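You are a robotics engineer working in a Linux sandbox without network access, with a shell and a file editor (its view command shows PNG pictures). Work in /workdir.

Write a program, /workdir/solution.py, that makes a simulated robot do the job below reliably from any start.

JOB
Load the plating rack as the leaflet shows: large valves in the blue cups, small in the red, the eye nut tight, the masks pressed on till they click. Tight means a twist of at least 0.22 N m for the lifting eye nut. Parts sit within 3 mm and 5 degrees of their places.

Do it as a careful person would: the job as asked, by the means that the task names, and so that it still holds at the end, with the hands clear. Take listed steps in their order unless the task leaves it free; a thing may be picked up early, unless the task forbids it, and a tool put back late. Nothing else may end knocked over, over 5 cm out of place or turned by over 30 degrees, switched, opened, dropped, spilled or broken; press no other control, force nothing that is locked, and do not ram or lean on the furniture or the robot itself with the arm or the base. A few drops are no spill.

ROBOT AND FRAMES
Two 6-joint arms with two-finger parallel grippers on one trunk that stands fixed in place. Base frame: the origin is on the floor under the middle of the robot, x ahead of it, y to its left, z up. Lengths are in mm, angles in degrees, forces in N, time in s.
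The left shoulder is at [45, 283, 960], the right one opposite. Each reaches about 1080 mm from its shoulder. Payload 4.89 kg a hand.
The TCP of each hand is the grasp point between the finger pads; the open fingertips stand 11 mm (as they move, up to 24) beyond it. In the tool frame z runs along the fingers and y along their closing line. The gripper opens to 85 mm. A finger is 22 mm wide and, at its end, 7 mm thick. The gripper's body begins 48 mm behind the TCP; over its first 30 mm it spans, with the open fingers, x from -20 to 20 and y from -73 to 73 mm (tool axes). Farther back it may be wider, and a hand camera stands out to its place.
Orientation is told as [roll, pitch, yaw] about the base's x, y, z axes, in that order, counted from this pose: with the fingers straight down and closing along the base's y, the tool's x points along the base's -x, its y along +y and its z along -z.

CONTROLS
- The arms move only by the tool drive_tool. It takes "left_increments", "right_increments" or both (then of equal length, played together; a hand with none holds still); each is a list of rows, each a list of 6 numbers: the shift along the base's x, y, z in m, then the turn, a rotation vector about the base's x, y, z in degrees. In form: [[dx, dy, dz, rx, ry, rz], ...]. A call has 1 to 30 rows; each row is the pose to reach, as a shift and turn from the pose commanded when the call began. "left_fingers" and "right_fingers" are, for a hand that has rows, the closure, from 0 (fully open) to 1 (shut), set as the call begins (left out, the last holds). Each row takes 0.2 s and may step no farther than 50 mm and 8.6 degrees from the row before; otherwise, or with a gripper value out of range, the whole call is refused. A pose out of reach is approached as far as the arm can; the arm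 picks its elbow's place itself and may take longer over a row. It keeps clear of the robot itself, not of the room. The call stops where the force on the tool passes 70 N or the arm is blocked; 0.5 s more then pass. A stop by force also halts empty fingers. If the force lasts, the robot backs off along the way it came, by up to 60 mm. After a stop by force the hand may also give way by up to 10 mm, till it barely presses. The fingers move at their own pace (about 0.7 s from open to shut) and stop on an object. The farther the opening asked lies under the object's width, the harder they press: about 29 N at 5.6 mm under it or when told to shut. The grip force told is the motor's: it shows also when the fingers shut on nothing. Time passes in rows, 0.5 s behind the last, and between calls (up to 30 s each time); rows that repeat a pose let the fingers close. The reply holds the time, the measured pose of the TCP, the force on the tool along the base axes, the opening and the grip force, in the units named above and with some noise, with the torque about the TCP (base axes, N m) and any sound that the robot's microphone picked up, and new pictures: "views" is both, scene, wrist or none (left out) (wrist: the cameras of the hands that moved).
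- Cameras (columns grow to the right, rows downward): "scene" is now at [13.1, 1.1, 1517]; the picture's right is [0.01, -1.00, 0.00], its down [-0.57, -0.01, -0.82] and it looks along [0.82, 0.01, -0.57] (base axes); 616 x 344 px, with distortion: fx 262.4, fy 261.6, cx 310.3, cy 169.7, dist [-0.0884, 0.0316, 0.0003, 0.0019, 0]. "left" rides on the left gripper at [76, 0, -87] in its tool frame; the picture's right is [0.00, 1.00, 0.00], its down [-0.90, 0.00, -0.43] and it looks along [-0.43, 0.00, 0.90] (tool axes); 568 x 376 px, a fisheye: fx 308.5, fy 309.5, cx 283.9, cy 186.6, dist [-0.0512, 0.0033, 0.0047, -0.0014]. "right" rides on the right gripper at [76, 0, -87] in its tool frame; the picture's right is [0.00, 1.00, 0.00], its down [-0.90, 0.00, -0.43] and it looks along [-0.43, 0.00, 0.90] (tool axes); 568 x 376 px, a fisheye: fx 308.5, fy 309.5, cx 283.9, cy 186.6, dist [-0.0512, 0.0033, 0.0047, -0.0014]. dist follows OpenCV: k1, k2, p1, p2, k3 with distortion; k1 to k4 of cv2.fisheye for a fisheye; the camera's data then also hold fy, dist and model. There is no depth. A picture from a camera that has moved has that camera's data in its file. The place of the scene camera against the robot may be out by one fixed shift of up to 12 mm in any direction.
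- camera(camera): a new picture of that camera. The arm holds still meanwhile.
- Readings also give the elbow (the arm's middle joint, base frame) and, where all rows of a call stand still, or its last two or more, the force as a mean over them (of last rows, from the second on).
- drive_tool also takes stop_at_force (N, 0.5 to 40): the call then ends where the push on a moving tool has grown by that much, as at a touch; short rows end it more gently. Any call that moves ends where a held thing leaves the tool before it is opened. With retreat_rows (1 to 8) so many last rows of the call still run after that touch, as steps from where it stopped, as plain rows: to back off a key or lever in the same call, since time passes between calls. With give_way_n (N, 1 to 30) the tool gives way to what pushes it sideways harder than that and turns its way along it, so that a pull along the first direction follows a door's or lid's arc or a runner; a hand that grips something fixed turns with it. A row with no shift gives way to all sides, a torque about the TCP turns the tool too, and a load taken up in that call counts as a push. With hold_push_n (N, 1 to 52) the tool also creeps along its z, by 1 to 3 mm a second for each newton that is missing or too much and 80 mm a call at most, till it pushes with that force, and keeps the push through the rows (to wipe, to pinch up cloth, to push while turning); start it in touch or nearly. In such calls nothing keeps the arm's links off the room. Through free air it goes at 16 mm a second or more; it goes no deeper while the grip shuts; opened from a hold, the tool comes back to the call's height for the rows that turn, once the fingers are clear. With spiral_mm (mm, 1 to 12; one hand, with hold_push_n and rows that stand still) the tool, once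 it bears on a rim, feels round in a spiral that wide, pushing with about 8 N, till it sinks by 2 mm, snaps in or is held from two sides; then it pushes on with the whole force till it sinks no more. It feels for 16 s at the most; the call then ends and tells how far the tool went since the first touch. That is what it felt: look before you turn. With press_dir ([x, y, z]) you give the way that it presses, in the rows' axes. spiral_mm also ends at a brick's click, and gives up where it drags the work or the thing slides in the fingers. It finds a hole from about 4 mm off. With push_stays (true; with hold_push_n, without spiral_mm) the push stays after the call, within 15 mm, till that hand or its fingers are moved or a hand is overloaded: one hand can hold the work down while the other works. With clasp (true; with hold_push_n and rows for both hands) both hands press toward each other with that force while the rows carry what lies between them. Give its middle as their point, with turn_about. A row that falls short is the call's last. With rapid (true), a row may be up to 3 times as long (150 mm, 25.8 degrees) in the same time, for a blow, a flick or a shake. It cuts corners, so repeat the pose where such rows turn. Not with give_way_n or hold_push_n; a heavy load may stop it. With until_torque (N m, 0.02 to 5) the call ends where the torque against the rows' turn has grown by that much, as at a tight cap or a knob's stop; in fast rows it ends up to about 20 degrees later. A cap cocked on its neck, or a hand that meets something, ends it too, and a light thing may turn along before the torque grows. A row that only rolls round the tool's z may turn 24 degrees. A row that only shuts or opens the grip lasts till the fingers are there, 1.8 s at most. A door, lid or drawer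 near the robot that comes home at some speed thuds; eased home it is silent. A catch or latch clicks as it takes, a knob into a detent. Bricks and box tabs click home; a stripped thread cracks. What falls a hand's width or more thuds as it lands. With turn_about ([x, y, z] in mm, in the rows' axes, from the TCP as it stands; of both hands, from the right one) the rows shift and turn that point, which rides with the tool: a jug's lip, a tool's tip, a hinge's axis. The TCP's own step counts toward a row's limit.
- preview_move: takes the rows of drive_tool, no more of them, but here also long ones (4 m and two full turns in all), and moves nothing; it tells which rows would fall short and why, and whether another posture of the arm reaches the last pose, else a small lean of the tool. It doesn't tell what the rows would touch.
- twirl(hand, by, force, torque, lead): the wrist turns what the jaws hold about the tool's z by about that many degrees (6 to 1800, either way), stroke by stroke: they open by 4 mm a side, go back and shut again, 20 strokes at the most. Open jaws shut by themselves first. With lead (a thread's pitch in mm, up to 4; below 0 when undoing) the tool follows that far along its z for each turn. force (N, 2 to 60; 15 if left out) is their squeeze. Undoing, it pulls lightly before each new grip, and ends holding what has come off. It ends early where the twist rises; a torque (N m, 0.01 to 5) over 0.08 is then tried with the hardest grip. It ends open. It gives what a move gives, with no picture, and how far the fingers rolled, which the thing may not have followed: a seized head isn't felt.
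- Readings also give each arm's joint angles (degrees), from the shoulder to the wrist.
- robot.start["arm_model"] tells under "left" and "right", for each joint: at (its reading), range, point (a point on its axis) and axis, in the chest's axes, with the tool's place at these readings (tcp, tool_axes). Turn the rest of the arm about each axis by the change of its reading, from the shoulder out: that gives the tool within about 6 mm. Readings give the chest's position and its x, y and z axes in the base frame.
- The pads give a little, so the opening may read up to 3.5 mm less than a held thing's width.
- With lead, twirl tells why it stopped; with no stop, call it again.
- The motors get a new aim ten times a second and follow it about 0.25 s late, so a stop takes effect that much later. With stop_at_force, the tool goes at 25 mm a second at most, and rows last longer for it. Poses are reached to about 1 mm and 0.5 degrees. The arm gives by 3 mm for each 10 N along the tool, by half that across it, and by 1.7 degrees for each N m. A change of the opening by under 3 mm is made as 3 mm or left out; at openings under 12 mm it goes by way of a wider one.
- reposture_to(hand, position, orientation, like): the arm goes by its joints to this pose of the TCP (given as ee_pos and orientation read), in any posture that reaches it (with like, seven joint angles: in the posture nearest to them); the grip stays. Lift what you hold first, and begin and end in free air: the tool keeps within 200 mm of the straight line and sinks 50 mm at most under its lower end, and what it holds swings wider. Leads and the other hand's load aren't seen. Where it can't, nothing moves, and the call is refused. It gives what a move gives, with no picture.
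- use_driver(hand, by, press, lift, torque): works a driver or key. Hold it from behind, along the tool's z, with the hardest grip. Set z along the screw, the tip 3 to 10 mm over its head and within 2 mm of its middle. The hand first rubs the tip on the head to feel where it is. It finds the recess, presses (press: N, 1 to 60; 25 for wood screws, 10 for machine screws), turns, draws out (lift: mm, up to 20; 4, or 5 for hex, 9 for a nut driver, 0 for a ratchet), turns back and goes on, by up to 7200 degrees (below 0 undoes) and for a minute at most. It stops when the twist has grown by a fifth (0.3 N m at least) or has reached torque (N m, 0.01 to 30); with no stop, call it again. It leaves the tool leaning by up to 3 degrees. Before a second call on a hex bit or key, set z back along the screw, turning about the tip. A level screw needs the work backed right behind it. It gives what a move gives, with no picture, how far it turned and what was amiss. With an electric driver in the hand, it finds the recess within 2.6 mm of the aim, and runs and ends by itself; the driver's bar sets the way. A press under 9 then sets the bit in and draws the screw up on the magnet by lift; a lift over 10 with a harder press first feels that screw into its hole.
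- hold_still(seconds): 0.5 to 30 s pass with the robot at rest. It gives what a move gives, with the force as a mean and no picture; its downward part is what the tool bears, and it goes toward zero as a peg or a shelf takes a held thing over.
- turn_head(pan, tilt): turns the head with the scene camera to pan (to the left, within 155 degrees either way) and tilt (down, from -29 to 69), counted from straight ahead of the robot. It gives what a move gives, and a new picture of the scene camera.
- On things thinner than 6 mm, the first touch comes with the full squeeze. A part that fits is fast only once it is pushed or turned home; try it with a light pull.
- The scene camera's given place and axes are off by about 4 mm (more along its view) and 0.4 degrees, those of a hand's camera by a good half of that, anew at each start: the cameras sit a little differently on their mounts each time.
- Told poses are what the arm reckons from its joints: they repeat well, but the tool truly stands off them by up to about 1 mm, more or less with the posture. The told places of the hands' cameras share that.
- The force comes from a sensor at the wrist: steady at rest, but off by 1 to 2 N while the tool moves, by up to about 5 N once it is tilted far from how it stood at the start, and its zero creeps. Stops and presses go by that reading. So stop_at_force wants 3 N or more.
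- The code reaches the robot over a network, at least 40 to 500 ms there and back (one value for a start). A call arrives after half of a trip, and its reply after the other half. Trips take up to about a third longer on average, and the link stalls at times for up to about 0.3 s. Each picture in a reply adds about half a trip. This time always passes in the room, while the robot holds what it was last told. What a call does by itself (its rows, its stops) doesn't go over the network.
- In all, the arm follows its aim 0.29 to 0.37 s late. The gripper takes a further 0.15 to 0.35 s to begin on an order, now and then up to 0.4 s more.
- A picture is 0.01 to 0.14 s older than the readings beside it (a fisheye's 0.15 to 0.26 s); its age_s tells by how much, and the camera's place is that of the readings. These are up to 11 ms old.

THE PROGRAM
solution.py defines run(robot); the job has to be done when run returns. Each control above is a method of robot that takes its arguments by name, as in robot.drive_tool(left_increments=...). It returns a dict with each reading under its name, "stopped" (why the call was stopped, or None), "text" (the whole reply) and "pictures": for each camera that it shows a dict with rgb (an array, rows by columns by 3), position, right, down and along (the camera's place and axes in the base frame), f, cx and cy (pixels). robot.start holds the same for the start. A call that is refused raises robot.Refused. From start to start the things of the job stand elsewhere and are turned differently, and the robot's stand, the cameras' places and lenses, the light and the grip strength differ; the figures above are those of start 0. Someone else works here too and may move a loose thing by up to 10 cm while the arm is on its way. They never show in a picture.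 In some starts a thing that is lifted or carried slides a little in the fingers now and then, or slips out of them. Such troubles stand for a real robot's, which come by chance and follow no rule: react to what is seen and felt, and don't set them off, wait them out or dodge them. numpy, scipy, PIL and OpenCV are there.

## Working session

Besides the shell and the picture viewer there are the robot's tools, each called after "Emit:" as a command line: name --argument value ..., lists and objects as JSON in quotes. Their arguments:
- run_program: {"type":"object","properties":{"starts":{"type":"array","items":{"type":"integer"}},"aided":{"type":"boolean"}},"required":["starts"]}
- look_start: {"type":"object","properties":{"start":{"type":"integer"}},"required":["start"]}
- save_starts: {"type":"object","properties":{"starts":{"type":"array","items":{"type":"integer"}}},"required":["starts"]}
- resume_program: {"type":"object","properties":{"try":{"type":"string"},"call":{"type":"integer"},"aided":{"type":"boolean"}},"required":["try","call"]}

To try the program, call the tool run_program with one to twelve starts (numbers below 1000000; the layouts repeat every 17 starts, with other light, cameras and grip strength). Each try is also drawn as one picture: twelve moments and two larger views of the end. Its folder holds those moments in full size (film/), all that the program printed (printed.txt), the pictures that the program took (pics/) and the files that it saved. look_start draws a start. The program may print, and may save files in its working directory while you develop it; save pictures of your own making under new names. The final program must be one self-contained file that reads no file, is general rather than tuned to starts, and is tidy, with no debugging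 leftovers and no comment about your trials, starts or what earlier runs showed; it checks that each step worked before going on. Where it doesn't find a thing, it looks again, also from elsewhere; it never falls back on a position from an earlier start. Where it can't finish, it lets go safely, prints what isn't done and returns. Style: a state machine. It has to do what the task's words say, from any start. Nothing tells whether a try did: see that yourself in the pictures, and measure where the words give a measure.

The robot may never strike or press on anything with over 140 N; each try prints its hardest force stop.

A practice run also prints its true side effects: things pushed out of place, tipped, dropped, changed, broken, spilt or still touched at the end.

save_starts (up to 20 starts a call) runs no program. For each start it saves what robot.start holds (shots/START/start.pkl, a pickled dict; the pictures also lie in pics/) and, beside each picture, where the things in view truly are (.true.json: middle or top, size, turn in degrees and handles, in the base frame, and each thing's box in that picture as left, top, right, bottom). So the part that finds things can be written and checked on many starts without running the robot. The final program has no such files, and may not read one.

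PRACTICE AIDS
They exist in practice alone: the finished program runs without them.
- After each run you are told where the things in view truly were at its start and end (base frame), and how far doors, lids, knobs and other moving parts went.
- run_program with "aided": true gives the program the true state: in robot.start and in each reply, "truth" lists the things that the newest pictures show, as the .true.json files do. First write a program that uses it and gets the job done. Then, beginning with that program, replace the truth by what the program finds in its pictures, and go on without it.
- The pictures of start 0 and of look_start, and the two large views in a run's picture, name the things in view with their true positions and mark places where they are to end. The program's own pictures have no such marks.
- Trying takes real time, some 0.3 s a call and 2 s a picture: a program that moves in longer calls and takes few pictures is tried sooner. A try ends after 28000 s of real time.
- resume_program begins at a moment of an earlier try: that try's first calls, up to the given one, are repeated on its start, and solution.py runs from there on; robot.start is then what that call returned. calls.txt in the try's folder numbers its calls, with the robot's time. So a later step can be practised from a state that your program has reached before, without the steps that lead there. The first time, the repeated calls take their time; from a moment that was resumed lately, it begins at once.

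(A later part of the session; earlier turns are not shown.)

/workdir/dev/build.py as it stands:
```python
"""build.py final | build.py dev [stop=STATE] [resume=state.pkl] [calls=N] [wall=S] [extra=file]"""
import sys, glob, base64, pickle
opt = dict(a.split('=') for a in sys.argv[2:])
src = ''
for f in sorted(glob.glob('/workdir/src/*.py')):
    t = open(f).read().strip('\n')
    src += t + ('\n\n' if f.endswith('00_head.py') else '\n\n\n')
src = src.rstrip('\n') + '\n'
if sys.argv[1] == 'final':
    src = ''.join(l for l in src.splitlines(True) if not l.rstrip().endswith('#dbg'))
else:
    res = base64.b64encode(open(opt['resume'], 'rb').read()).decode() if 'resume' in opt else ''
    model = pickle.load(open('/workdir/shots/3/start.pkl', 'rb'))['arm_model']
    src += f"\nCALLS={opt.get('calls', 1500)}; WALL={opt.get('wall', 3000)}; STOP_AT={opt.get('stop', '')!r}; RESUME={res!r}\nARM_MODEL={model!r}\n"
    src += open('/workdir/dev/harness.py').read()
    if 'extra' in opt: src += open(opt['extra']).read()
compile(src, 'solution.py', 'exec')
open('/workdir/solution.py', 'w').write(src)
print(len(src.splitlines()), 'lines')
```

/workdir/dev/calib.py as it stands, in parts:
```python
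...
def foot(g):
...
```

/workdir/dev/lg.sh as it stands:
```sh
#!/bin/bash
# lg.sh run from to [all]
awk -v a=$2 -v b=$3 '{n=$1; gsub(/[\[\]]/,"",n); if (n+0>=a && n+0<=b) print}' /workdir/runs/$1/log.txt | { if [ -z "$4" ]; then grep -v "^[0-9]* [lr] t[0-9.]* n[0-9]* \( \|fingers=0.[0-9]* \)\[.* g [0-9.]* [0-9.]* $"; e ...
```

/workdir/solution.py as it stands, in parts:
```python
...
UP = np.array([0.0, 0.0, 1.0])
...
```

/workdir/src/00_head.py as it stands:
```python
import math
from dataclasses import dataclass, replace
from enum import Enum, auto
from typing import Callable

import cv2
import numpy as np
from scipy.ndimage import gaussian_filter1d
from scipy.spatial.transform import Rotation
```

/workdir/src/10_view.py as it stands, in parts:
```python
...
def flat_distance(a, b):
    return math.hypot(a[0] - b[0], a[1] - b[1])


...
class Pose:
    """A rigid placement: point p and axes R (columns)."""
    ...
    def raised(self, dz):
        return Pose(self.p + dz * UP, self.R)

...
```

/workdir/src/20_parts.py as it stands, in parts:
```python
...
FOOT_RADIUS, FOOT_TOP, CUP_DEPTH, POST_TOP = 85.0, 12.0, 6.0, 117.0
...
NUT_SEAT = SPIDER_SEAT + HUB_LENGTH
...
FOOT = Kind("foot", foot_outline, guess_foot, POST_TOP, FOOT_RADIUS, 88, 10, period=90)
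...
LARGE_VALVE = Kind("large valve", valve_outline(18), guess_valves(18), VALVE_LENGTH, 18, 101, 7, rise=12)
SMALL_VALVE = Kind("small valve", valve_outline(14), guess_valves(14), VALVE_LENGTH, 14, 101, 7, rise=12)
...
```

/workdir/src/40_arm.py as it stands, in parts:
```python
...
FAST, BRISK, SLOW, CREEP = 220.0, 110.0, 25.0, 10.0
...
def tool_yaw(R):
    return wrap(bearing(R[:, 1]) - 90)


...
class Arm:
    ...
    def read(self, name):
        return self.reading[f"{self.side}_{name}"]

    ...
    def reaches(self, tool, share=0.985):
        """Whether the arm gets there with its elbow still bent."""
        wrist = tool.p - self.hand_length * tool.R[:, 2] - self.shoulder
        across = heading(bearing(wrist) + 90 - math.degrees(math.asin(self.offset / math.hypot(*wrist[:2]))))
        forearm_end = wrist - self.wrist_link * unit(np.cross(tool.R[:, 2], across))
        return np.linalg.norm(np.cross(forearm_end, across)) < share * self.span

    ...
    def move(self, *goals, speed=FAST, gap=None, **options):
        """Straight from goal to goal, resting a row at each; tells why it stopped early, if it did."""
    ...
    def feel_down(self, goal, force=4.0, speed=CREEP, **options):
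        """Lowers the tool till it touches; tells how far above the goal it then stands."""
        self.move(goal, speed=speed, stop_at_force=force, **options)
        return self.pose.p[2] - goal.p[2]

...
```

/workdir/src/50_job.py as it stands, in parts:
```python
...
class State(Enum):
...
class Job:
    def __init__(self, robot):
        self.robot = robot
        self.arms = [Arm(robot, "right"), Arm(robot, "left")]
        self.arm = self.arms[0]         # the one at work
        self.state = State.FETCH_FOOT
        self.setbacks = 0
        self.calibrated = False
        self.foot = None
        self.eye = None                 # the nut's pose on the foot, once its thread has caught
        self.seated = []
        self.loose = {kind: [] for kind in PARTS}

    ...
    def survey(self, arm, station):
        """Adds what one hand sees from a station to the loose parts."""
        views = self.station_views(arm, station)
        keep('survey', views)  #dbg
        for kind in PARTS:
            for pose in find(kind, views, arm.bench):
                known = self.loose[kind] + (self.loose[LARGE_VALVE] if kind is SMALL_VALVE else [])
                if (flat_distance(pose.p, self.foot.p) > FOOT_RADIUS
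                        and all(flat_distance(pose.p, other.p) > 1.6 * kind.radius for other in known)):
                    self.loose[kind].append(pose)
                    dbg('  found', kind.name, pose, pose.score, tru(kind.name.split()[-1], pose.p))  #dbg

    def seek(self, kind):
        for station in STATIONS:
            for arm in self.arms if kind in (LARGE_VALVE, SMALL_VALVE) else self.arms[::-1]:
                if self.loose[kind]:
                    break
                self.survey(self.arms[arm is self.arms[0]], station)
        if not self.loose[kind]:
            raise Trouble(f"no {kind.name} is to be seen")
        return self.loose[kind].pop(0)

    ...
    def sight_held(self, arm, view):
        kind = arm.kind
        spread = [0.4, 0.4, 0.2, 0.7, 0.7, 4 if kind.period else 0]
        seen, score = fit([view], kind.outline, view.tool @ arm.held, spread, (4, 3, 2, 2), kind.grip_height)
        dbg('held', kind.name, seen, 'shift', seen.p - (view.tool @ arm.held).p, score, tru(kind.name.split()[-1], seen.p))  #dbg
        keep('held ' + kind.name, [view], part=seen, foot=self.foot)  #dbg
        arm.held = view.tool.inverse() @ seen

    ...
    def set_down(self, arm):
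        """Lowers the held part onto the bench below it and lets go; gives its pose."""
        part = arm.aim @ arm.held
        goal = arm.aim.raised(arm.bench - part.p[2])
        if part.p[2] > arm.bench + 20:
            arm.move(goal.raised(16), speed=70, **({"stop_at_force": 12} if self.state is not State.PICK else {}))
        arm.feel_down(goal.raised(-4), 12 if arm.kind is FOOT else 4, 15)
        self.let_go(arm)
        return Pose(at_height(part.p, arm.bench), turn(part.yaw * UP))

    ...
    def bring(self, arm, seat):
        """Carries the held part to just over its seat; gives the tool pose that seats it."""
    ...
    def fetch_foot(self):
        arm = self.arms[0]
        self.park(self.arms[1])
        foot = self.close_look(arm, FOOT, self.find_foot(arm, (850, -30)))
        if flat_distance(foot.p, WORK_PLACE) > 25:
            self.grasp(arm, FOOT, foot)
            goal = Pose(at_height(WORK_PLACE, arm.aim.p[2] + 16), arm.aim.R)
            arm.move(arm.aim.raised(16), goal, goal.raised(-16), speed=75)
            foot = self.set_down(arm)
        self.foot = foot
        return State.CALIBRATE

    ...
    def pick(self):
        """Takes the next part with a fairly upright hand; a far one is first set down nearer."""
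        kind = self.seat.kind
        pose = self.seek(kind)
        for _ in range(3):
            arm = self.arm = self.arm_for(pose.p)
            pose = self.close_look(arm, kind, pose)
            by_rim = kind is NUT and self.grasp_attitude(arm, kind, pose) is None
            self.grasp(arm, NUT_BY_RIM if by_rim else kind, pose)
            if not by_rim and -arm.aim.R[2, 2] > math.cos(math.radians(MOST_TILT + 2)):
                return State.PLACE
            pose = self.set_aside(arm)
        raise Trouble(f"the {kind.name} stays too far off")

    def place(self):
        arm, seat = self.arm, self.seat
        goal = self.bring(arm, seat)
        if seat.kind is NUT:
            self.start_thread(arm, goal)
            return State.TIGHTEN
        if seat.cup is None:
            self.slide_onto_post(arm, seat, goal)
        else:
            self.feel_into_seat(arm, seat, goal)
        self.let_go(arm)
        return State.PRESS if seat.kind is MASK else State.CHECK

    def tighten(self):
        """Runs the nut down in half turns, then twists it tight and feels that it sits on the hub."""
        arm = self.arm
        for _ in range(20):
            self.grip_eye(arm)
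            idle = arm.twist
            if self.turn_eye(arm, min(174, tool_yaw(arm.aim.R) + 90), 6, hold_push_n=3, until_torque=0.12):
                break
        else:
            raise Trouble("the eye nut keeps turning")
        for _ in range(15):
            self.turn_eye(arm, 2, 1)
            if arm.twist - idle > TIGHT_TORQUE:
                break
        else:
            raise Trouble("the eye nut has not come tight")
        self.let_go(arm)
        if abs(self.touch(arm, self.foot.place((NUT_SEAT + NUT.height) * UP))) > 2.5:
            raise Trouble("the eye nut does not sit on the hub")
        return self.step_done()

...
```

```bash
cd /workdir; python - <<'E'
p='src/50_job.py'; s=open(p).read()
def rep(a,b):
    global s
    assert s.count(a)==1,(s.count(a),a); s=s.replace(a,b)
rep('''            for arm in self.arms if kind in (LARGE_VALVE, SMALL_VALVE) else self.arms[::-1]:
                if self.loose[kind]:
                    break
                self.survey(self.arms[arm is self.arms[0]], station)
''','''            for arm in self.arms[::-1] if kind in (LARGE_VALVE, SMALL_VALVE) else self.arms:
                if not self.loose[kind]:
                    self.survey(arm, station)
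''')
rep('''                if (flat_distance(pose.p, self.foot.p) > FOOT_RADIUS
''','''                if (pose.p[1] * arm.outward > -20 and flat_distance(pose.p, self.foot.p) > FOOT_RADIUS
''')
rep('''        if part.p[2] > arm.bench + 20:
            arm.move(goal.raised(16), speed=70, **({"stop_at_force": 12} if self.state is not State.PICK else {}))
        arm.feel_down(goal.raised(-4), 12 if arm.kind is FOOT else 4, 15)
''','''        force = 12 if arm.kind is FOOT else 5
        if not arm.move(goal.raised(10), speed=SLOW, stop_at_force=force):
            arm.feel_down(goal.raised(-6), force, 12)
''')
rep("min(174, tool_yaw(arm.aim.R) + 90), 6,","tool_yaw(arm.aim.R) + 90, 6,")
rep('''            arm.move(arm.aim.raised(16), goal, goal.raised(-16), speed=75)
''','''            arm.move(arm.aim.raised(16), goal, speed=75)
''')
rep('''        self.calibrated = False
''','''        self.calibrated = False
        self.at_rack = False            # whether the present part has been brought to its seat
''')
rep('''        kind = self.seat.kind
        pose = self.seek(kind)
''','''        kind, self.at_rack = self.seat.kind, False
        pose = self.seek(kind)
''')
rep('''        arm, seat = self.arm, self.seat
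        goal = self.bring(arm, seat)
''','''        arm, seat, self.at_rack = self.arm, self.seat, True
        goal = self.bring(arm, seat)
''')
rep('''        arm, seat = self.arm, self.seat
        self.foot = FOOT''','''        if not self.at_rack:
            return State.PICK
        arm, seat = self.arm, self.seat
        self.foot = FOOT''')
open(p,'w').write(s)
E
cat > dev/x1.py <<'E'

def patch(job):
    job.calibrated = True; job.eye = Pose(NUT_SEAT * UP)
E
ls runs/011_start12/state*; python dev/build.py dev resume=runs/011_start12/state_0408.pkl extra=dev/x1.py stop=13 calls=520 wall=600
```

```text
runs/011_start12/state_0293.pkl
runs/011_start12/state_0338.pkl
runs/011_start12/state_0408.pkl
runs/011_start12/state_0432.pkl
runs/011_start12/state_0457.pkl
1381 lines
```

Emit:
resume_program --try "011_start12" --call 408 --aided true

```text
start 12: the program ran to its end; ended at 751 s after 25 calls; force stops 0; side effects: none; picture: runs/013_start12/film.png
truly, at the start (base frame, mm): plating rack foot middle [918.0, 0.0, 798.0], turned -92.0 degrees; unplated intake valve middle [879.0, 348.0, 796.0], turned -113.0 degrees; unplated exhaust valve middle [837.0, 249.0, 796.0], turned -113.0 degrees; unplated intake valve middle [914.0, 275.0, 796.0], turned -113.0 degrees; unplated exhaust valve middle [858.0, 299.0, 796.0], turned -113.0 degrees; unplated intake valve middle [817.0, 199.0, 796.0], turned -113.0 degrees; unplated exhaust valve middle [935.0, 325.0, 796.0], turned -113.0 degrees; unplated intake valve middle [893.0, 226.0, 796.0], turned -113.0 degrees; unplated exhaust valve middle [872.0, 176.0, 796.0], turned -113.0 degrees; spacer sleeve middle [874.0, -345.0, 769.0], turned -96.0 degrees; stem spider middle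 [1033.0, -197.0, 757.0], turned -86.0 degrees; tip mask middle [835.0, -155.0, 759.0], turned -90.0 degrees; tip mask middle [825.0, -193.0, 759.0], turned -94.0 degrees; tip mask middle [828.0, -241.0, 759.0], turned -102.0 degrees; tip mask middle [835.0, -275.0, 759.0], turned -90.0 degrees; tip mask middle [875.0, -155.0, 759.0], turned -90.0 degrees
truly, at the end (base frame, mm): plating rack foot middle [684.0, -3.0, 798.0], turned -87.0 degrees; unplated intake valve middle [709.0, -57.0, 804.0], turned -143.0 degrees; unplated exhaust valve middle [628.0, 18.0, 804.0], turned -120.0 degrees; unplated intake valve middle [630.0, -28.0, 804.0], turned -123.0 degrees; unplated exhaust valve middle [663.0, -59.0, 804.0], turned -139.0 degrees; unplated intake valve middle [659.0, 51.0, 804.0], turned -130.0 degrees; unplated exhaust valve middle [740.0, -23.0, 804.0], turned -127.0 degrees; unplated intake valve middle [738.0, 23.0, 804.0], turned -120.0 degrees; unplated exhaust valve middle [705.0, 54.0, 804.0], turned -117.0 degrees; spacer sleeve middle [684.0, -2.0, 781.0], turned -82.0 degrees; stem spider middle [684.0, -3.0, 827.0], turned -88.0 degrees; tip mask middle [835.0, -155.0, 759.0], turned -90.0 degrees; tip mask middle [825.0, -193.0, 759.0], turned -94.0 degrees; tip mask middle [828.0, -241.0, 759.0], turned -102.0 degrees; tip mask middle [738.0, 23.0, 851.0], turned -16.0 degrees; tip mask middle [875.0, -155.0, 759.0], turned -90.0 degrees
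BUDGET/STOP
calls 433 wall 62
```

```bash
cd /workdir; W=200 dev/lg.sh 013_start12 0 9999 all | tail -42; cat runs/013_start12/printed.txt
```

```text
 [408] STATE PICK 12 wall 0
 [408] attitude [1.35 -34.55 0.]
409 r t715.0 n12 fingers=0.0 [786.6, -329.0, 940.4] [0.1, 0.0, -34.8] F [-0.5, 0.3, 0.6] Tz 0.02 g 85.2 0.0 
410 r t717.0 n6 [786.7, -328.9, 838.9] [0.0, 0.0, -34.7] F [0.0, 0.3, 1.0] Tz 0.01 g 85.2 0.0 
412 r t719.0 n5 [835.9, -276.4, 818.8] [0.0, -0.1, -34.7] F [-0.5, -0.2, 0.4] Tz 0.01 g 85.2 0.0 
 [413] close mask <[835.61 -276.37 748.25] y0.0 l0.0> 0.88 TRUE [835.0, -275.0, 759.0] z[748.0, 771.0] y-90.0 t0
 [413] attitude [1.35 -34.52 0.]
414 r t721.4 n4 fingers=0.66 [835.7, -276.5, 801.8] [0.1, -0.1, -34.7] F [-0.2, 0.0, 0.7] Tz 0.01 g 29.2 0.0 
415 r t723.4 n6 stop_at=7 [835.6, -276.7, 781.3] [0.1, -0.1, -34.7] F [-0.3, 0.3, 0.7] Tz 0.02 g 29.2 0.1 
416 r t725.0 n1 fingers=1.0 [835.7, -276.7, 781.5] [-0.2, 0.3, -34.7] F [-0.4, -0.1, 1.4] Tz 0.02 g 12.8 44.0 
417 r t726.7 n5 [835.5, -276.5, 797.1] [-0.2, 0.3, -34.7] F [-0.2, 0.2, 0.2] Tz -0.01 g 12.8 43.8 
 [417] STATE PLACE 12 wall 17
418 r t729.1 n8 [835.9, -276.7, 940.5] [-0.2, 0.3, -34.7] F [-0.4, 0.3, 0.1] Tz -0.01 g 12.8 43.9 
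419 r t731.7 n9 [738.8, 22.2, 940.2] [-0.3, 0.1, 25.2] F [-0.1, -0.5, 0.5] Tz 0.01 g 12.8 43.9 
 [420] foot <[684.48 -4.31 740.35] y25.2 l0.0> 0.62
 [420] held mask <[738.86 21. 906.74] y59.9 l1.1> shift [0.12 -0.98 -0.21] 0.65 TRUE [738.0, 22.0, 918.0] z[907.0, 930.0] y-30.0 t0
421 r t734.1 n7 [739.0, 21.9, 898.0] [0.6, 0.9, 25.3] F [-0.2, 0.1, 1.2] Tz 0.01 g 12.8 44.2 
 [422] foot <[684.4 -4.25 740.64] y25.2 l0.0> 0.54
 [422] held mask <[738.78 20.79 864.48] y60.0 l0.4> shift [0.37 -0.19 -0.05] 0.8 TRUE [738.0, 22.0, 876.0] z[865.0, 888.0] y-30.0 t1
423 r t735.4 n2 [739.0, 22.8, 893.0] [0.6, 0.9, 25.3] F [-0.3, 0.0, 1.0] Tz 0.03 g 12.8 43.7 
424 r t738.4 n11 stop_at=12 [739.4, 22.4, 874.7] [0.4, 1.6, 25.3] F [0.0, 0.3, 1.9] Tz 0.02 g 12.8 43.9 
 [424] short 0.55 off [0.28 -0.12 0.55] [0. 0.3 1.9] [0.02, -0.08, 0.02]
425 r t739.8 n1 fingers=0.66 [739.3, 22.3, 874.3] [0.4, 1.6, 25.3] F [-0.3, 0.1, 1.3] Tz 0.02 g 28.7 0.1 
426 r t741.2 n3 [739.1, 22.4, 896.0] [0.4, 1.6, 25.3] F [-0.1, 0.0, 0.4] Tz -0.01 g 28.7 0.1 
 [426] STATE PRESS 12 wall 44
427 r t742.7 n1 fingers=1.0 [739.0, 22.4, 896.0] [0.4, 1.6, 25.3] F [-0.3, 0.0, 0.2] Tz 0.01 g 0.0 36.0 
428 r t743.9 n2 [738.8, 21.3, 896.1] [0.1, 0.1, 25.3] F [-0.2, 0.5, 0.5] Tz 0.0 g 0.0 35.6 
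429 r t745.6 n5 stop_at=5 [738.7, 21.4, 888.2] [0.1, 0.1, 25.3] F [-0.3, 0.4, 1.9] Tz 0.02 g 0.0 35.5 TOUCH5
 [429] mask top [0.01 0.11 1.16] [-0.3 0.4 1.9]
430 r t747.6 n6 hold_pu=22 press_d=[0, 0, -1] [739.1, 21.0, 886.7] [0.0, -0.2, 25.3] F [-3.6, -2.1, 21.5] Tz 0.02 g 0.0 34.4 heard: snap
 [430] mask top [0.41 -0.29 -0.34] [-3.6 -2.1 21.5] True
431 r t749.1 n4 [738.7, 21.2, 901.4] [0.1, 0.1, 25.3] F [-0.4, 0.1, 0.3] Tz -0.01 g 0.0 35.0 
 [431] STATE CHECK 12 wall 59
432 r t750.9 n2 fingers=0.0 [738.6, 21.0, 916.4] [0.1, 0.1, 25.3] F [-0.3, 0.0, 0.0] Tz 0.01 g 85.2 0.0 
 [433] foot <[684.44 -3.97 740.22] y25.2 l0.0> 0.58
 [433] seated mask <[739.04 22.02 840.22] y25.2 l0.0> off [0.32 0.41 0.] 0.72 TRUE [738.0, 23.0, 851.0] z[840.0, 863.0] y-16.0 t0
 [433] STATE PICK 13 wall 62
BUDGET/STOP
calls 433 wall 62
```

```bash
cd /workdir; python - <<'E'
p='src/50_job.py'; s=open(p).read()
s=s.replace("spread = [0.4, 0.4, 0.2, 0.7, 0.7, 4 if kind.period else 0]","lean = kind.grip_height / 150\n        spread = [0.6, 0.6, 0.2, lean, lean, 4 if kind.period else 0]")
open(p,'w').write(s)
E
python dev/build.py dev calls=1100 wall=3600; nproc
```

```text
1379 lines
2
```

Emit:
run_program --starts '[3,4,6,7]' --aided true

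```text
start 3: the program ran to its end; ended at 292 s after 173 calls; force stops 0; side effects: none; picture: runs/014_start3/film.png
truly, at the start (base frame, mm): plating rack foot middle [900.0, 0.0, 798.0], turned -84.0 degrees; unplated intake valve middle [882.0, 364.0, 796.0], turned -120.0 degrees; unplated exhaust valve middle [828.0, 271.0, 796.0], turned -120.0 degrees; unplated intake valve middle [907.0, 288.0, 796.0], turned -120.0 degrees; unplated exhaust valve middle [855.0, 318.0, 796.0], turned -120.0 degrees; unplated intake valve middle [801.0, 224.0, 796.0], turned -120.0 degrees; unplated exhaust valve middle [934.0, 334.0, 796.0], turned -120.0 degrees; unplated intake valve middle [880.0, 241.0, 796.0], turned -120.0 degrees; unplated exhaust valve middle [853.0, 194.0, 796.0], turned -120.0 degrees; spacer sleeve middle [847.0, -341.0, 769.0], turned -103.0 degrees; stem spider middle [980.0, -190.0, 757.0], turned -92.0 degrees; tip mask middle [826.0, -155.0, 759.0], turned -86.0 degrees; tip mask middle [842.0, -185.0, 759.0], turned -91.0 degrees; tip mask middle [841.0, -214.0, 759.0], turned -88.0 degrees; tip mask middle [844.0, -273.0, 759.0], turned -96.0 degrees; tip mask middle [881.0, -143.0, 759.0], turned -86.0 degrees
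truly, at the end (base frame, mm): plating rack foot middle [687.0, -1.0, 798.0], turned -83.0 degrees; unplated intake valve middle [882.0, 364.0, 796.0], turned -120.0 degrees; unplated exhaust valve middle [828.0, 271.0, 796.0], turned -120.0 degrees; unplated intake valve middle [739.0, 28.0, 804.0], turned -130.0 degrees; unplated exhaust valve middle [855.0, 318.0, 796.0], turned -120.0 degrees; unplated intake valve middle [635.0, -30.0, 804.0], turned -125.0 degrees; unplated exhaust valve middle [934.0, 334.0, 796.0], turned -120.0 degrees; unplated intake valve middle [657.0, 51.0, 804.0], turned -127.0 degrees; unplated exhaust valve middle [853.0, 194.0, 796.0], turned -120.0 degrees; spacer sleeve middle [687.0, -1.0, 781.0], turned -88.0 degrees; stem spider middle [980.0, -190.0, 757.0], turned -92.0 degrees; tip mask middle [826.0, -155.0, 759.0], turned -86.0 degrees; tip mask middle [842.0, -185.0, 759.0], turned -91.0 degrees; tip mask middle [841.0, -214.0, 759.0], turned -88.0 degrees; tip mask middle [844.0, -273.0, 759.0], turned -96.0 degrees; tip mask middle [881.0, -143.0, 759.0], turned -86.0 degrees
PICK: the large valve is out of reach
PICK: the large valve is out of reach
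PICK: the large valve is out of reach
PICK: the large valve is out of reach
PICK: the large valve is out of reach
PICK: the large valve is out of reach
PICK: the large valve is out of reach
Not done: large valve, small valve, small valve, small valve, small valve, spider, eye nut, mask, mask, mask, mask, mask, mask, mask, mask.
calls 173 wall 392

start 4: the program ran to its end; ended at 1120 s after 666 calls; force stops 0; side effects: none; picture: runs/014_start4/film.png
truly, at the start (base frame, mm): plating rack foot middle [918.0, 0.0, 798.0], turned -88.0 degrees; unplated intake valve middle [856.0, 366.0, 796.0], turned -87.0 degrees; unplated exhaust valve middle [862.0, 259.0, 796.0], turned -87.0 degrees; unplated intake valve middle [919.0, 316.0, 796.0], turned -87.0 degrees; unplated exhaust valve middle [859.0, 312.0, 796.0], turned -87.0 degrees; unplated intake valve middle [865.0, 205.0, 796.0], turned -87.0 degrees; unplated exhaust valve middle [916.0, 370.0, 796.0], turned -87.0 degrees; unplated intake valve middle [922.0, 262.0, 796.0], turned -87.0 degrees; unplated exhaust valve middle [925.0, 208.0, 796.0], turned -87.0 degrees; spacer sleeve middle [876.0, -333.0, 769.0], turned -78.0 degrees; stem spider middle [993.0, -192.0, 757.0], turned -85.0 degrees; tip mask middle [842.0, -143.0, 759.0], turned -92.0 degrees; tip mask middle [839.0, -183.0, 759.0], turned -82.0 degrees; tip mask middle [828.0, -221.0, 759.0], turned -94.0 degrees; tip mask middle [828.0, -281.0, 759.0], turned -81.0 degrees; tip mask middle [875.0, -155.0, 759.0], turned -90.0 degrees
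truly, at the end (base frame, mm): plating rack foot middle [688.0, -1.0, 798.0], turned -89.0 degrees; unplated intake valve middle [711.0, -56.0, 804.0], turned -102.0 degrees; unplated exhaust valve middle [665.0, -57.0, 804.0], turned -96.0 degrees; unplated intake valve middle [665.0, 54.0, 804.0], turned -100.0 degrees; unplated exhaust valve middle [633.0, 22.0, 804.0], turned -99.0 degrees; unplated intake valve middle [744.0, 22.0, 804.0], turned -92.0 degrees; unplated exhaust valve middle [744.0, -24.0, 804.0], turned -102.0 degrees; unplated intake valve middle [633.0, -24.0, 804.0], turned -96.0 degrees; unplated exhaust valve middle [711.0, 54.0, 804.0], turned -94.0 degrees; spacer sleeve middle [688.0, -1.0, 781.0], turned -64.0 degrees; stem spider middle [688.0, -1.0, 827.0], turned -90.0 degrees; tip mask middle [665.0, -57.0, 851.0], turned -42.0 degrees; tip mask middle [711.0, 54.0, 851.0], turned -33.0 degrees; tip mask middle [665.0, 54.0, 851.0], turned -176.0 degrees; tip mask middle [744.0, 22.0, 851.0], turned -75.0 degrees; tip mask middle [711.0, -56.0, 851.0], turned -174.0 degrees
CALIBRATE: the looks at the foot do not agree
PICK: the large valve is out of reach
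PICK: the large valve is out of reach
PICK: the small valve is out of reach
PICK: the small valve is out of reach
PICK: the small valve is out of reach
PICK: the small valve is out of reach
PICK: the small valve is out of reach
The rack is loaded.
calls 666 wall 1898

start 6: the program ran to its end; ended at 1614 s after 877 calls; force stops 0; side effects: none; picture: runs/014_start6/film.png
truly, at the start (base frame, mm): plating rack foot middle [913.0, -1.0, 798.0], turned -92.0 degrees; unplated intake valve middle [816.0, 347.0, 796.0], turned -73.0 degrees; unplated exhaust valve middle [847.0, 243.0, 796.0], turned -73.0 degrees; unplated intake valve middle [889.0, 312.0, 796.0], turned -73.0 degrees; unplated exhaust valve middle [831.0, 295.0, 796.0], turned -73.0 degrees; unplated intake valve middle [862.0, 191.0, 796.0], turned -73.0 degrees; unplated exhaust valve middle [873.0, 364.0, 796.0], turned -73.0 degrees; unplated intake valve middle [904.0, 260.0, 796.0], turned -73.0 degrees; unplated exhaust valve middle [920.0, 209.0, 796.0], turned -73.0 degrees; spacer sleeve middle [983.0, -337.0, 769.0], turned -100.0 degrees; stem spider middle [965.0, -197.0, 757.0], turned -89.0 degrees; tip mask middle [835.0, -144.0, 759.0], turned -88.0 degrees; tip mask middle [835.0, -195.0, 759.0], turned -90.0 degrees; tip mask middle [829.0, -227.0, 759.0], turned -89.0 degrees; tip mask middle [835.0, -275.0, 759.0], turned -90.0 degrees; tip mask middle [872.0, -145.0, 759.0], turned -90.0 degrees
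truly, at the end (base frame, mm): plating rack foot middle [689.0, 0.0, 798.0], turned -94.0 degrees; unplated intake valve middle [708.0, -57.0, 804.0], turned -88.0 degrees; unplated exhaust valve middle [662.0, -53.0, 804.0], turned -81.0 degrees; unplated intake valve middle [670.0, 57.0, 804.0], turned -86.0 degrees; unplated exhaust valve middle [716.0, 55.0, 804.0], turned -84.0 degrees; unplated intake valve middle [746.0, 19.0, 804.0], turned -72.0 degrees; unplated exhaust valve middle [743.0, -26.0, 804.0], turned -91.0 degrees; unplated intake valve middle [632.0, -19.0, 804.0], turned -83.0 degrees; unplated exhaust valve middle [635.0, 27.0, 804.0], turned -80.0 degrees; spacer sleeve middle [689.0, 0.0, 781.0], turned -84.0 degrees; stem spider middle [689.0, 0.0, 827.0], turned -94.0 degrees; tip mask middle [635.0, 27.0, 851.0], turned -134.0 degrees; tip mask middle [746.0, 19.0, 851.0], turned -123.0 degrees; tip mask middle [716.0, 55.0, 851.0], turned -39.0 degrees; tip mask middle [660.0, -15.0, 758.0], turned 3.0 degrees; tip mask middle [708.0, -57.0, 851.0], turned 180.0 degrees
PICK: the large valve is out of reach
PICK: the small valve is out of reach
PICK: no eye nut is to be seen
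PICK: no eye nut is to be seen
PLACE: the part has slipped out of the fingers
PICK: the mask is not where it was
PRESS: the mask has not clicked home
PICK: no mask is to be seen
PICK: no mask is to be seen
PICK: no mask is to be seen
PICK: no mask is to be seen
PICK: no mask is to be seen
Not done: mask.
calls 877 wall 2484

start 7: the program ran to its end; ended at 1022 s after 598 calls; force stops 0; side effects: none; picture: runs/014_start7/film.png
truly, at the start (base frame, mm): plating rack foot middle [897.0, 3.0, 798.0], turned -97.0 degrees; unplated intake valve middle [813.0, 347.0, 796.0], turned -91.0 degrees; unplated exhaust valve middle [811.0, 239.0, 796.0], turned -91.0 degrees; unplated intake valve middle [872.0, 292.0, 796.0], turned -91.0 degrees; unplated exhaust valve middle [812.0, 293.0, 796.0], turned -91.0 degrees; unplated intake valve middle [810.0, 185.0, 796.0], turned -91.0 degrees; unplated exhaust valve middle [873.0, 346.0, 796.0], turned -91.0 degrees; unplated intake valve middle [871.0, 238.0, 796.0], turned -91.0 degrees; unplated exhaust valve middle [870.0, 184.0, 796.0], turned -91.0 degrees; spacer sleeve middle [913.0, -323.0, 769.0], turned -93.0 degrees; stem spider middle [987.0, -190.0, 757.0], turned -83.0 degrees; tip mask middle [835.0, -155.0, 759.0], turned -90.0 degrees; tip mask middle [845.0, -196.0, 759.0], turned -95.0 degrees; tip mask middle [831.0, -246.0, 759.0], turned -93.0 degrees; tip mask middle [831.0, -283.0, 759.0], turned -83.0 degrees; tip mask middle [884.0, -145.0, 759.0], turned -93.0 degrees
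truly, at the end (base frame, mm): plating rack foot middle [683.0, 62.0, 798.0], turned -97.0 degrees; unplated intake valve middle [699.0, 4.0, 804.0], turned -105.0 degrees; unplated exhaust valve middle [631.0, 91.0, 804.0], turned -98.0 degrees; unplated intake valve middle [625.0, 46.0, 804.0], turned -101.0 degrees; unplated exhaust valve middle [713.0, 114.0, 804.0], turned -101.0 degrees; unplated intake valve middle [741.0, 78.0, 804.0], turned -94.0 degrees; unplated exhaust valve middle [735.0, 32.0, 804.0], turned -106.0 degrees; unplated intake valve middle [667.0, 119.0, 804.0], turned -98.0 degrees; unplated exhaust valve middle [654.0, 10.0, 804.0], turned -95.0 degrees; spacer sleeve middle [683.0, 61.0, 781.0], turned -80.0 degrees; stem spider middle [683.0, 62.0, 827.0], turned -97.0 degrees; tip mask middle [699.0, 4.0, 851.0], turned 177.0 degrees; tip mask middle [667.0, 119.0, 851.0], turned 179.0 degrees; tip mask middle [741.0, 78.0, 851.0], turned -107.0 degrees; tip mask middle [631.0, 91.0, 851.0], turned -120.0 degrees; tip mask middle [654.0, 10.0, 851.0], turned -50.0 degrees
PICK: the large valve is out of reach
PICK: the large valve is out of reach
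The rack is loaded.
calls 598 wall 1804
```

```bash
cd /workdir; ls runs | tail -6
for s in 3 4 6 7; do echo == $s; grep -n "TROUBLE" -B3 runs/014_start$s/log.txt | sed 's/  */ /g' | cut -c1-190 | head -24; done
```

```text
012_start12
013_start12
014_start3
014_start4
014_start6
014_start7
== 3
190- [141] seated large valve <[634.39 -29.76 753.08] y29.4 l0.0> off [-1.84 0.86 0. ] 0.58 TRUE [635.0, -30.0, 804.0] z[752.0, 856.0] y-125.0 t0
191- [141] STATE PICK 4 wall 326
192- [141] attitude 0
193: [141] TROUBLE PICK the large valve is out of reach
--
204- [147] found small valve <[856.5 318.59 742.07] y0.0 l0.0> 0.6 TRUE [855.0, 318.0, 796.0] z[744.0, 848.0] y-120.0 t0
205- [147] found small valve <[936.43 335.62 742.34] y0.0 l0.0> 0.57 TRUE [934.0, 334.0, 796.0] z[744.0, 848.0] y-120.0 t0
206- [147] attitude 0
207: [147] TROUBLE PICK the large valve is out of reach
--
217- [152] found small valve <[856.58 318.43 742.42] y0.0 l0.0> 0.61 TRUE [855.0, 318.0, 796.0] z[744.0, 848.0] y-120.0 t0
218- [152] found small valve <[936.74 335.57 741.97] y0.0 l0.0> 0.55 TRUE [934.0, 334.0, 796.0] z[744.0, 848.0] y-120.0 t0
219- [152] attitude 0
220: [152] TROUBLE PICK the large valve is out of reach
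--
230- [157] found small valve <[856.03 318.43 743.88] y0.0 l0.0> 0.57 TRUE [855.0, 318.0, 796.0] z[744.0, 848.0] y-120.0 t0
231- [157] found small valve <[936.61 335.65 742.72] y0.0 l0.0> 0.54 TRUE [934.0, 334.0, 796.0] z[744.0, 848.0] y-120.0 t0
232- [157] attitude 0
233: [157] TROUBLE PICK the large valve is out of reach
--
243- [162] found small valve <[855.95 318. 743.71] y0.0 l0.0> 0.58 TRUE [855.0, 318.0, 796.0] z[744.0, 848.0] y-120.0 t0
244- [162] found small valve <[935.54 334.94 743.24] y0.0 l0.0> 0.57 TRUE [934.0, 334.0, 796.0] z[744.0, 848.0] y-120.0 t0
245- [162] attitude 0
246: [162] TROUBLE PICK the large valve is out of reach
== 4
38-39 r t76.6 n15 [661.2, -3.6, 899.7] [0.1, -0.1, 125.3] F [0.3, -0.2, 0.3] Tz 0.01 g 84.8 0.1 
39-41 r t79.6 n11 [706.3, -39.1, 899.6] [0.2, -0.1, 50.0] F [0.5, 0.3, 0.2] Tz 0.0 g 84.8 0.1 
40- [42] calib [-3.21 0.79 -8.86 -0.08 0.65 -0.07] <[742.24 -49.56 740. ] y23.9 l0.1> [0.03 0.72 0.72 0.78]
41: [42] TROUBLE CALIBRATE the looks at the foot do not agree
--
135- [116] seated sleeve <[686.94 -0.41 752.27] y22.8 l0.0> off [-0.77 0.08 0. ] 0.65 TRUE [688.0, -1.0, 781.0] z[752.0, 810.0] y-63.0 t0
136- [116] STATE PICK 1 wall 294
137- [116] attitude 0
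138: [116] TROUBLE PICK the large valve is out of reach
--
151- [122] found small valve <[858.73 312.12 744.15] y0.0 l0.0> 0.61 TRUE [859.0, 312.0, 796.0] z[744.0, 848.0] y-87.0 t0
152- [122] found small valve <[1130.42 58.47 746.23] y0.0 l0.0> 0.55 TRUE [925.0, 208.0, 796.0] z[744.0, 848.0] y-87.0 t0
153- [122] attitude 0
154: [122] TROUBLE PICK the large valve is out of reach
--
281- [210] seated large valve <[711.31 -56.41 752.71] y23.4 l0.0> off [-0.69 0.46 0. ] 0.83 TRUE [711.0, -56.0, 804.0] z[752.0, 856.0] y-102.0 t0
282- [210] STATE PICK 5 wall 481
283- [210] attitude 0
284: [210] TROUBLE PICK the small valve is out of reach
--
384- [283] found small valve <[1153.5 9.49 746.49] y0.0 l0.0> 0.61 TRUE [743.0, 22.0, 804.0] z[752.0, 856.0] y-92.0 t0
385- [283] found small valve <[914.54 369.55 744.93] y0.0 l0.0> 0.54 TRUE [916.0, 370.0, 796.0] z[744.0, 848.0] y-87.0 t0
386- [283] attitude 0
387: [283] TROUBLE PICK the small valve is out of reach
== 6
91- [73] seated sleeve <[687.6 0.22 751.78] y18.6 l0.0> off [-0.33 0.05 0. ] 0.61 TRUE [689.0, 0.0, 781.0] z[752.0, 810.0] y-83.0 t0
92- [73] STATE PICK 1 wall 218
93- [73] attitude 0
94: [73] TROUBLE PICK the large valve is out of reach
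--
312- [229] seated small valve <[661.72 -53.01 752.97] y18.6 l0.0> off [-1.45 0.73 0. ] 0.81 TRUE [662.0, -54.0, 804.0] z[752.0, 856.0] y-81.0 t0
313- [229] STATE PICK 8 wall 548
314- [229] attitude 0
315: [229] TROUBLE PICK the small valve is out of reach
--
413-308 l t543.2 n7 fingers=0.0 [799.7, 469.7, 974.9] [0.2, -14.7, -0.1] F [-0.4, 0.7, -0.2] Tz -0.06 g 84.8 0.2 
414-310 l t546.5 n10 fingers=0.0 [860.0, 119.6, 975.6] [-0.1, -15.1, 0.1] F [0.3, 1.1, -0.2] Tz -0.05 g 84.8 0.1 
415- [311] found large valve <[1102.88 296.83 756.43] y0.0 l0.0> 0.51 TRUE [746.0, 19.0, 804.0] z[752.0, 856.0] y-72.0 t0
416: [311] TROUBLE PICK no eye nut is to be seen
--
446-338 l t599.5 n7 fingers=0.0 [800.5, 470.1, 975.1] [0.2, -14.8, 0.0] F [-0.5, 0.6, 0.2] Tz -0.04 g 84.8 0.0 
447-340 l t603.5 n10 fingers=0.0 [859.9, 120.7, 975.8] [0.2, -14.9, 0.0] F [-0.3, 0.5, 0.0] Tz -0.02 g 84.8 0.0 
448- [341] found small valve <[1111.27 298.79 749.54] y0.0 l0.0> 0.52 TRUE [746.0, 19.0, 804.0] z[752.0, 856.0] y-72.0 t0
449: [341] TROUBLE PICK no eye nut is to be seen
--
677-514 r t983.2 n5 [833.5, -274.9, 797.1] [0.0, 0.1, 10.6] F [-0.1, 0.3, -0.4] Tz 0.0 g 12.7 35.9 
678- [514] STATE PLACE 13 wall 1564
679-515 r t985.2 n8 [833.0, -274.8, 924.7] [0.0, 0.0, 10.6] F [0.1, 0.4, -0.1] Tz -0.01 g 0.0 28.8 stopped in row 7 (right hand): the held thing left the tool; the comma
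680: [515] TROUBLE PLACE the part has slipped out of the fingers
== 7
91- [71] seated sleeve <[683.38 61.77 752.35] y15.4 l0.0> off [ 0.18 -0.18 0. ] 0.62 TRUE [684.0, 61.0, 781.0] z[752.0, 810.0] y-80.0 t0
92- [71] STATE PICK 1 wall 175
93- [71] attitude 0
94: [71] TROUBLE PICK the large valve is out of reach
--
166- [118] seated large valve <[665.86 118.73 752.95] y15.5 l0.0> off [-1.88 0.04 0. ] 0.83 TRUE [667.0, 119.0, 804.0] z[752.0, 856.0] y-98.0 t0
167- [118] STATE PICK 3 wall 272
168- [118] attitude 0
169: [118] TROUBLE PICK the large valve is out of reach
```

```bash
cd /workdir; for s in 3 4 6 7; do echo == $s; grep "found" runs/014_start$s/log.txt | sed 's/  */ /g; s/\[ /[/g' | python -c "
import sys,re,numpy as np
for l in sys.stdin:
    m=re.match(r' ?\[(\d+)\] found (.*) <\[(.*?)\].*> ([\d.]+) (?:TRUE \[(.*?)\]|None)',l)
    p=np.array(m[3].split(),float)
    e=np.hypot(*(p-np.array(m[5].split(','),float))[:2]) if m[5] else -1
    print(m[1],m[2],p.round(),m[4],'%.0f'%e)
" | awk '{ if ($NF>5 || $NF<0) print }' | head -22; done
```

```text
== 3
50 eye nut [1008. -342.  739.] 0.51 -1
50 mask [ 875. -196.  748.] 0.75 34
50 mask [ 871. -227.  748.] 0.75 33
50 mask [ 876. -285.  747.] 0.69 34
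79 large valve [1174.   17.  742.] 0.57 366
147 large valve [1167.   19.  746.] 0.69 359
152 large valve [1174.   16.  741.] 0.6 367
157 large valve [1175.   16.  742.] 0.63 368
162 large valve [1164.   20.  748.] 0.67 357
167 large valve [1174.   16.  742.] 0.6 367
172 large valve [1165.   20.  747.] 0.64 357
== 4
93 large valve [1157.  -68.  737.] 0.5 360
93 eye nut [1005. -326.  740.] 0.56 -1
93 mask [ 875. -234.  748.] 0.78 48
93 mask [ 875. -194.  748.] 0.75 38
93 mask [ 875. -285.  747.] 0.7 47
122 large valve [1156.   37.  743.] 0.72 287
122 small valve [1130.   58.  746.] 0.55 254
127 small valve [1156.    8.  747.] 0.7 306
216 large valve [1145.   57.  739.] 0.56 267
283 small valve [1154.    9.  746.] 0.61 411
288 large valve [1169.  538.  744.] 0.68 304
288 large valve [1160.   39.  743.] 0.56 411
288 small valve [1156.    8.  747.] 0.67 413
288 small valve [1133.   56.  744.] 0.54 382
293 sleeve [1134.  437.  738.] 0.52 625
293 small valve [1126.   59.  749.] 0.55 375
293 small valve [1151.   15.  741.] 0.51 409
298 large valve [1146.   58.  739.] 0.55 388
298 small valve [1158.    7.  746.] 0.7 415
303 large valve [1145.   58.  740.] 0.54 387
303 small valve [1150.   16.  741.] 0.54 407
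329 large valve [1156.  -67.  738.] 0.51 416
== 6
50 large valve [1130.  -58.  747.] 0.58 339
50 mask [ 864. -281.  749.] 0.84 30
50 mask [ 869. -245.  749.] 0.78 44
50 mask [ 873. -194.  749.] 0.77 38
79 small valve [1153.   44.  741.] 0.54 286
146 small valve [1175.   41.  743.] 0.63 306
261 large valve [1140.  -54.  739.] 0.53 398
261 mask [ 865. -282.  748.] 0.84 30
261 mask [ 873. -194.  748.] 0.81 38
261 mask [ 870. -245.  748.] 0.75 45
291 large valve [1145.   63.  740.] 0.51 402
291 large valve [1199.  196.  737.] 0.5 486
291 small valve [1157.   42.  742.] 0.55 412
306 small valve [1115. -294.  756.] 0.51 458
311 large valve [1103.  297.  756.] 0.51 452
316 large valve [1141.  -54.  738.] 0.58 399
316 mask [ 864. -282.  748.] 0.88 30
316 mask [ 873. -195.  747.] 0.8 38
316 mask [ 870. -246.  748.] 0.79 45
321 small valve [1160.   58.  743.] 0.52 415
326 mask [ 882. -351.  748.] 0.5 90
341 small valve [1111.  299.  750.] 0.52 460
== 7
50 large valve [1120.   -3.  747.] 0.61 312
50 large valve [1149. -498.  750.] 0.54 737
50 large valve [1120. -138.  744.] 0.5 408
50 eye nut [ 981. -333.  740.] 0.63 -1
50 mask [ 860. -237.  749.] 0.83 31
50 mask [ 876. -183.  749.] 0.78 33
50 mask [ 883. -283.  748.] 0.67 52
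77 sleeve [1144.  -19.  742.] 0.61 466
77 large valve [1119.  -14.  749.] 0.65 318
124 sleeve [1140.  -16.  743.] 0.58 462
124 large valve [1119.  -14.  747.] 0.6 318
255 sleeve [1150.    7.  738.] 0.6 469
255 eye nut [ 981. -333.  741.] 0.56 -1
255 mask [ 861. -237.  749.] 0.78 31
255 mask [ 876. -183.  749.] 0.74 33
255 mask [ 882. -283.  750.] 0.71 51
```

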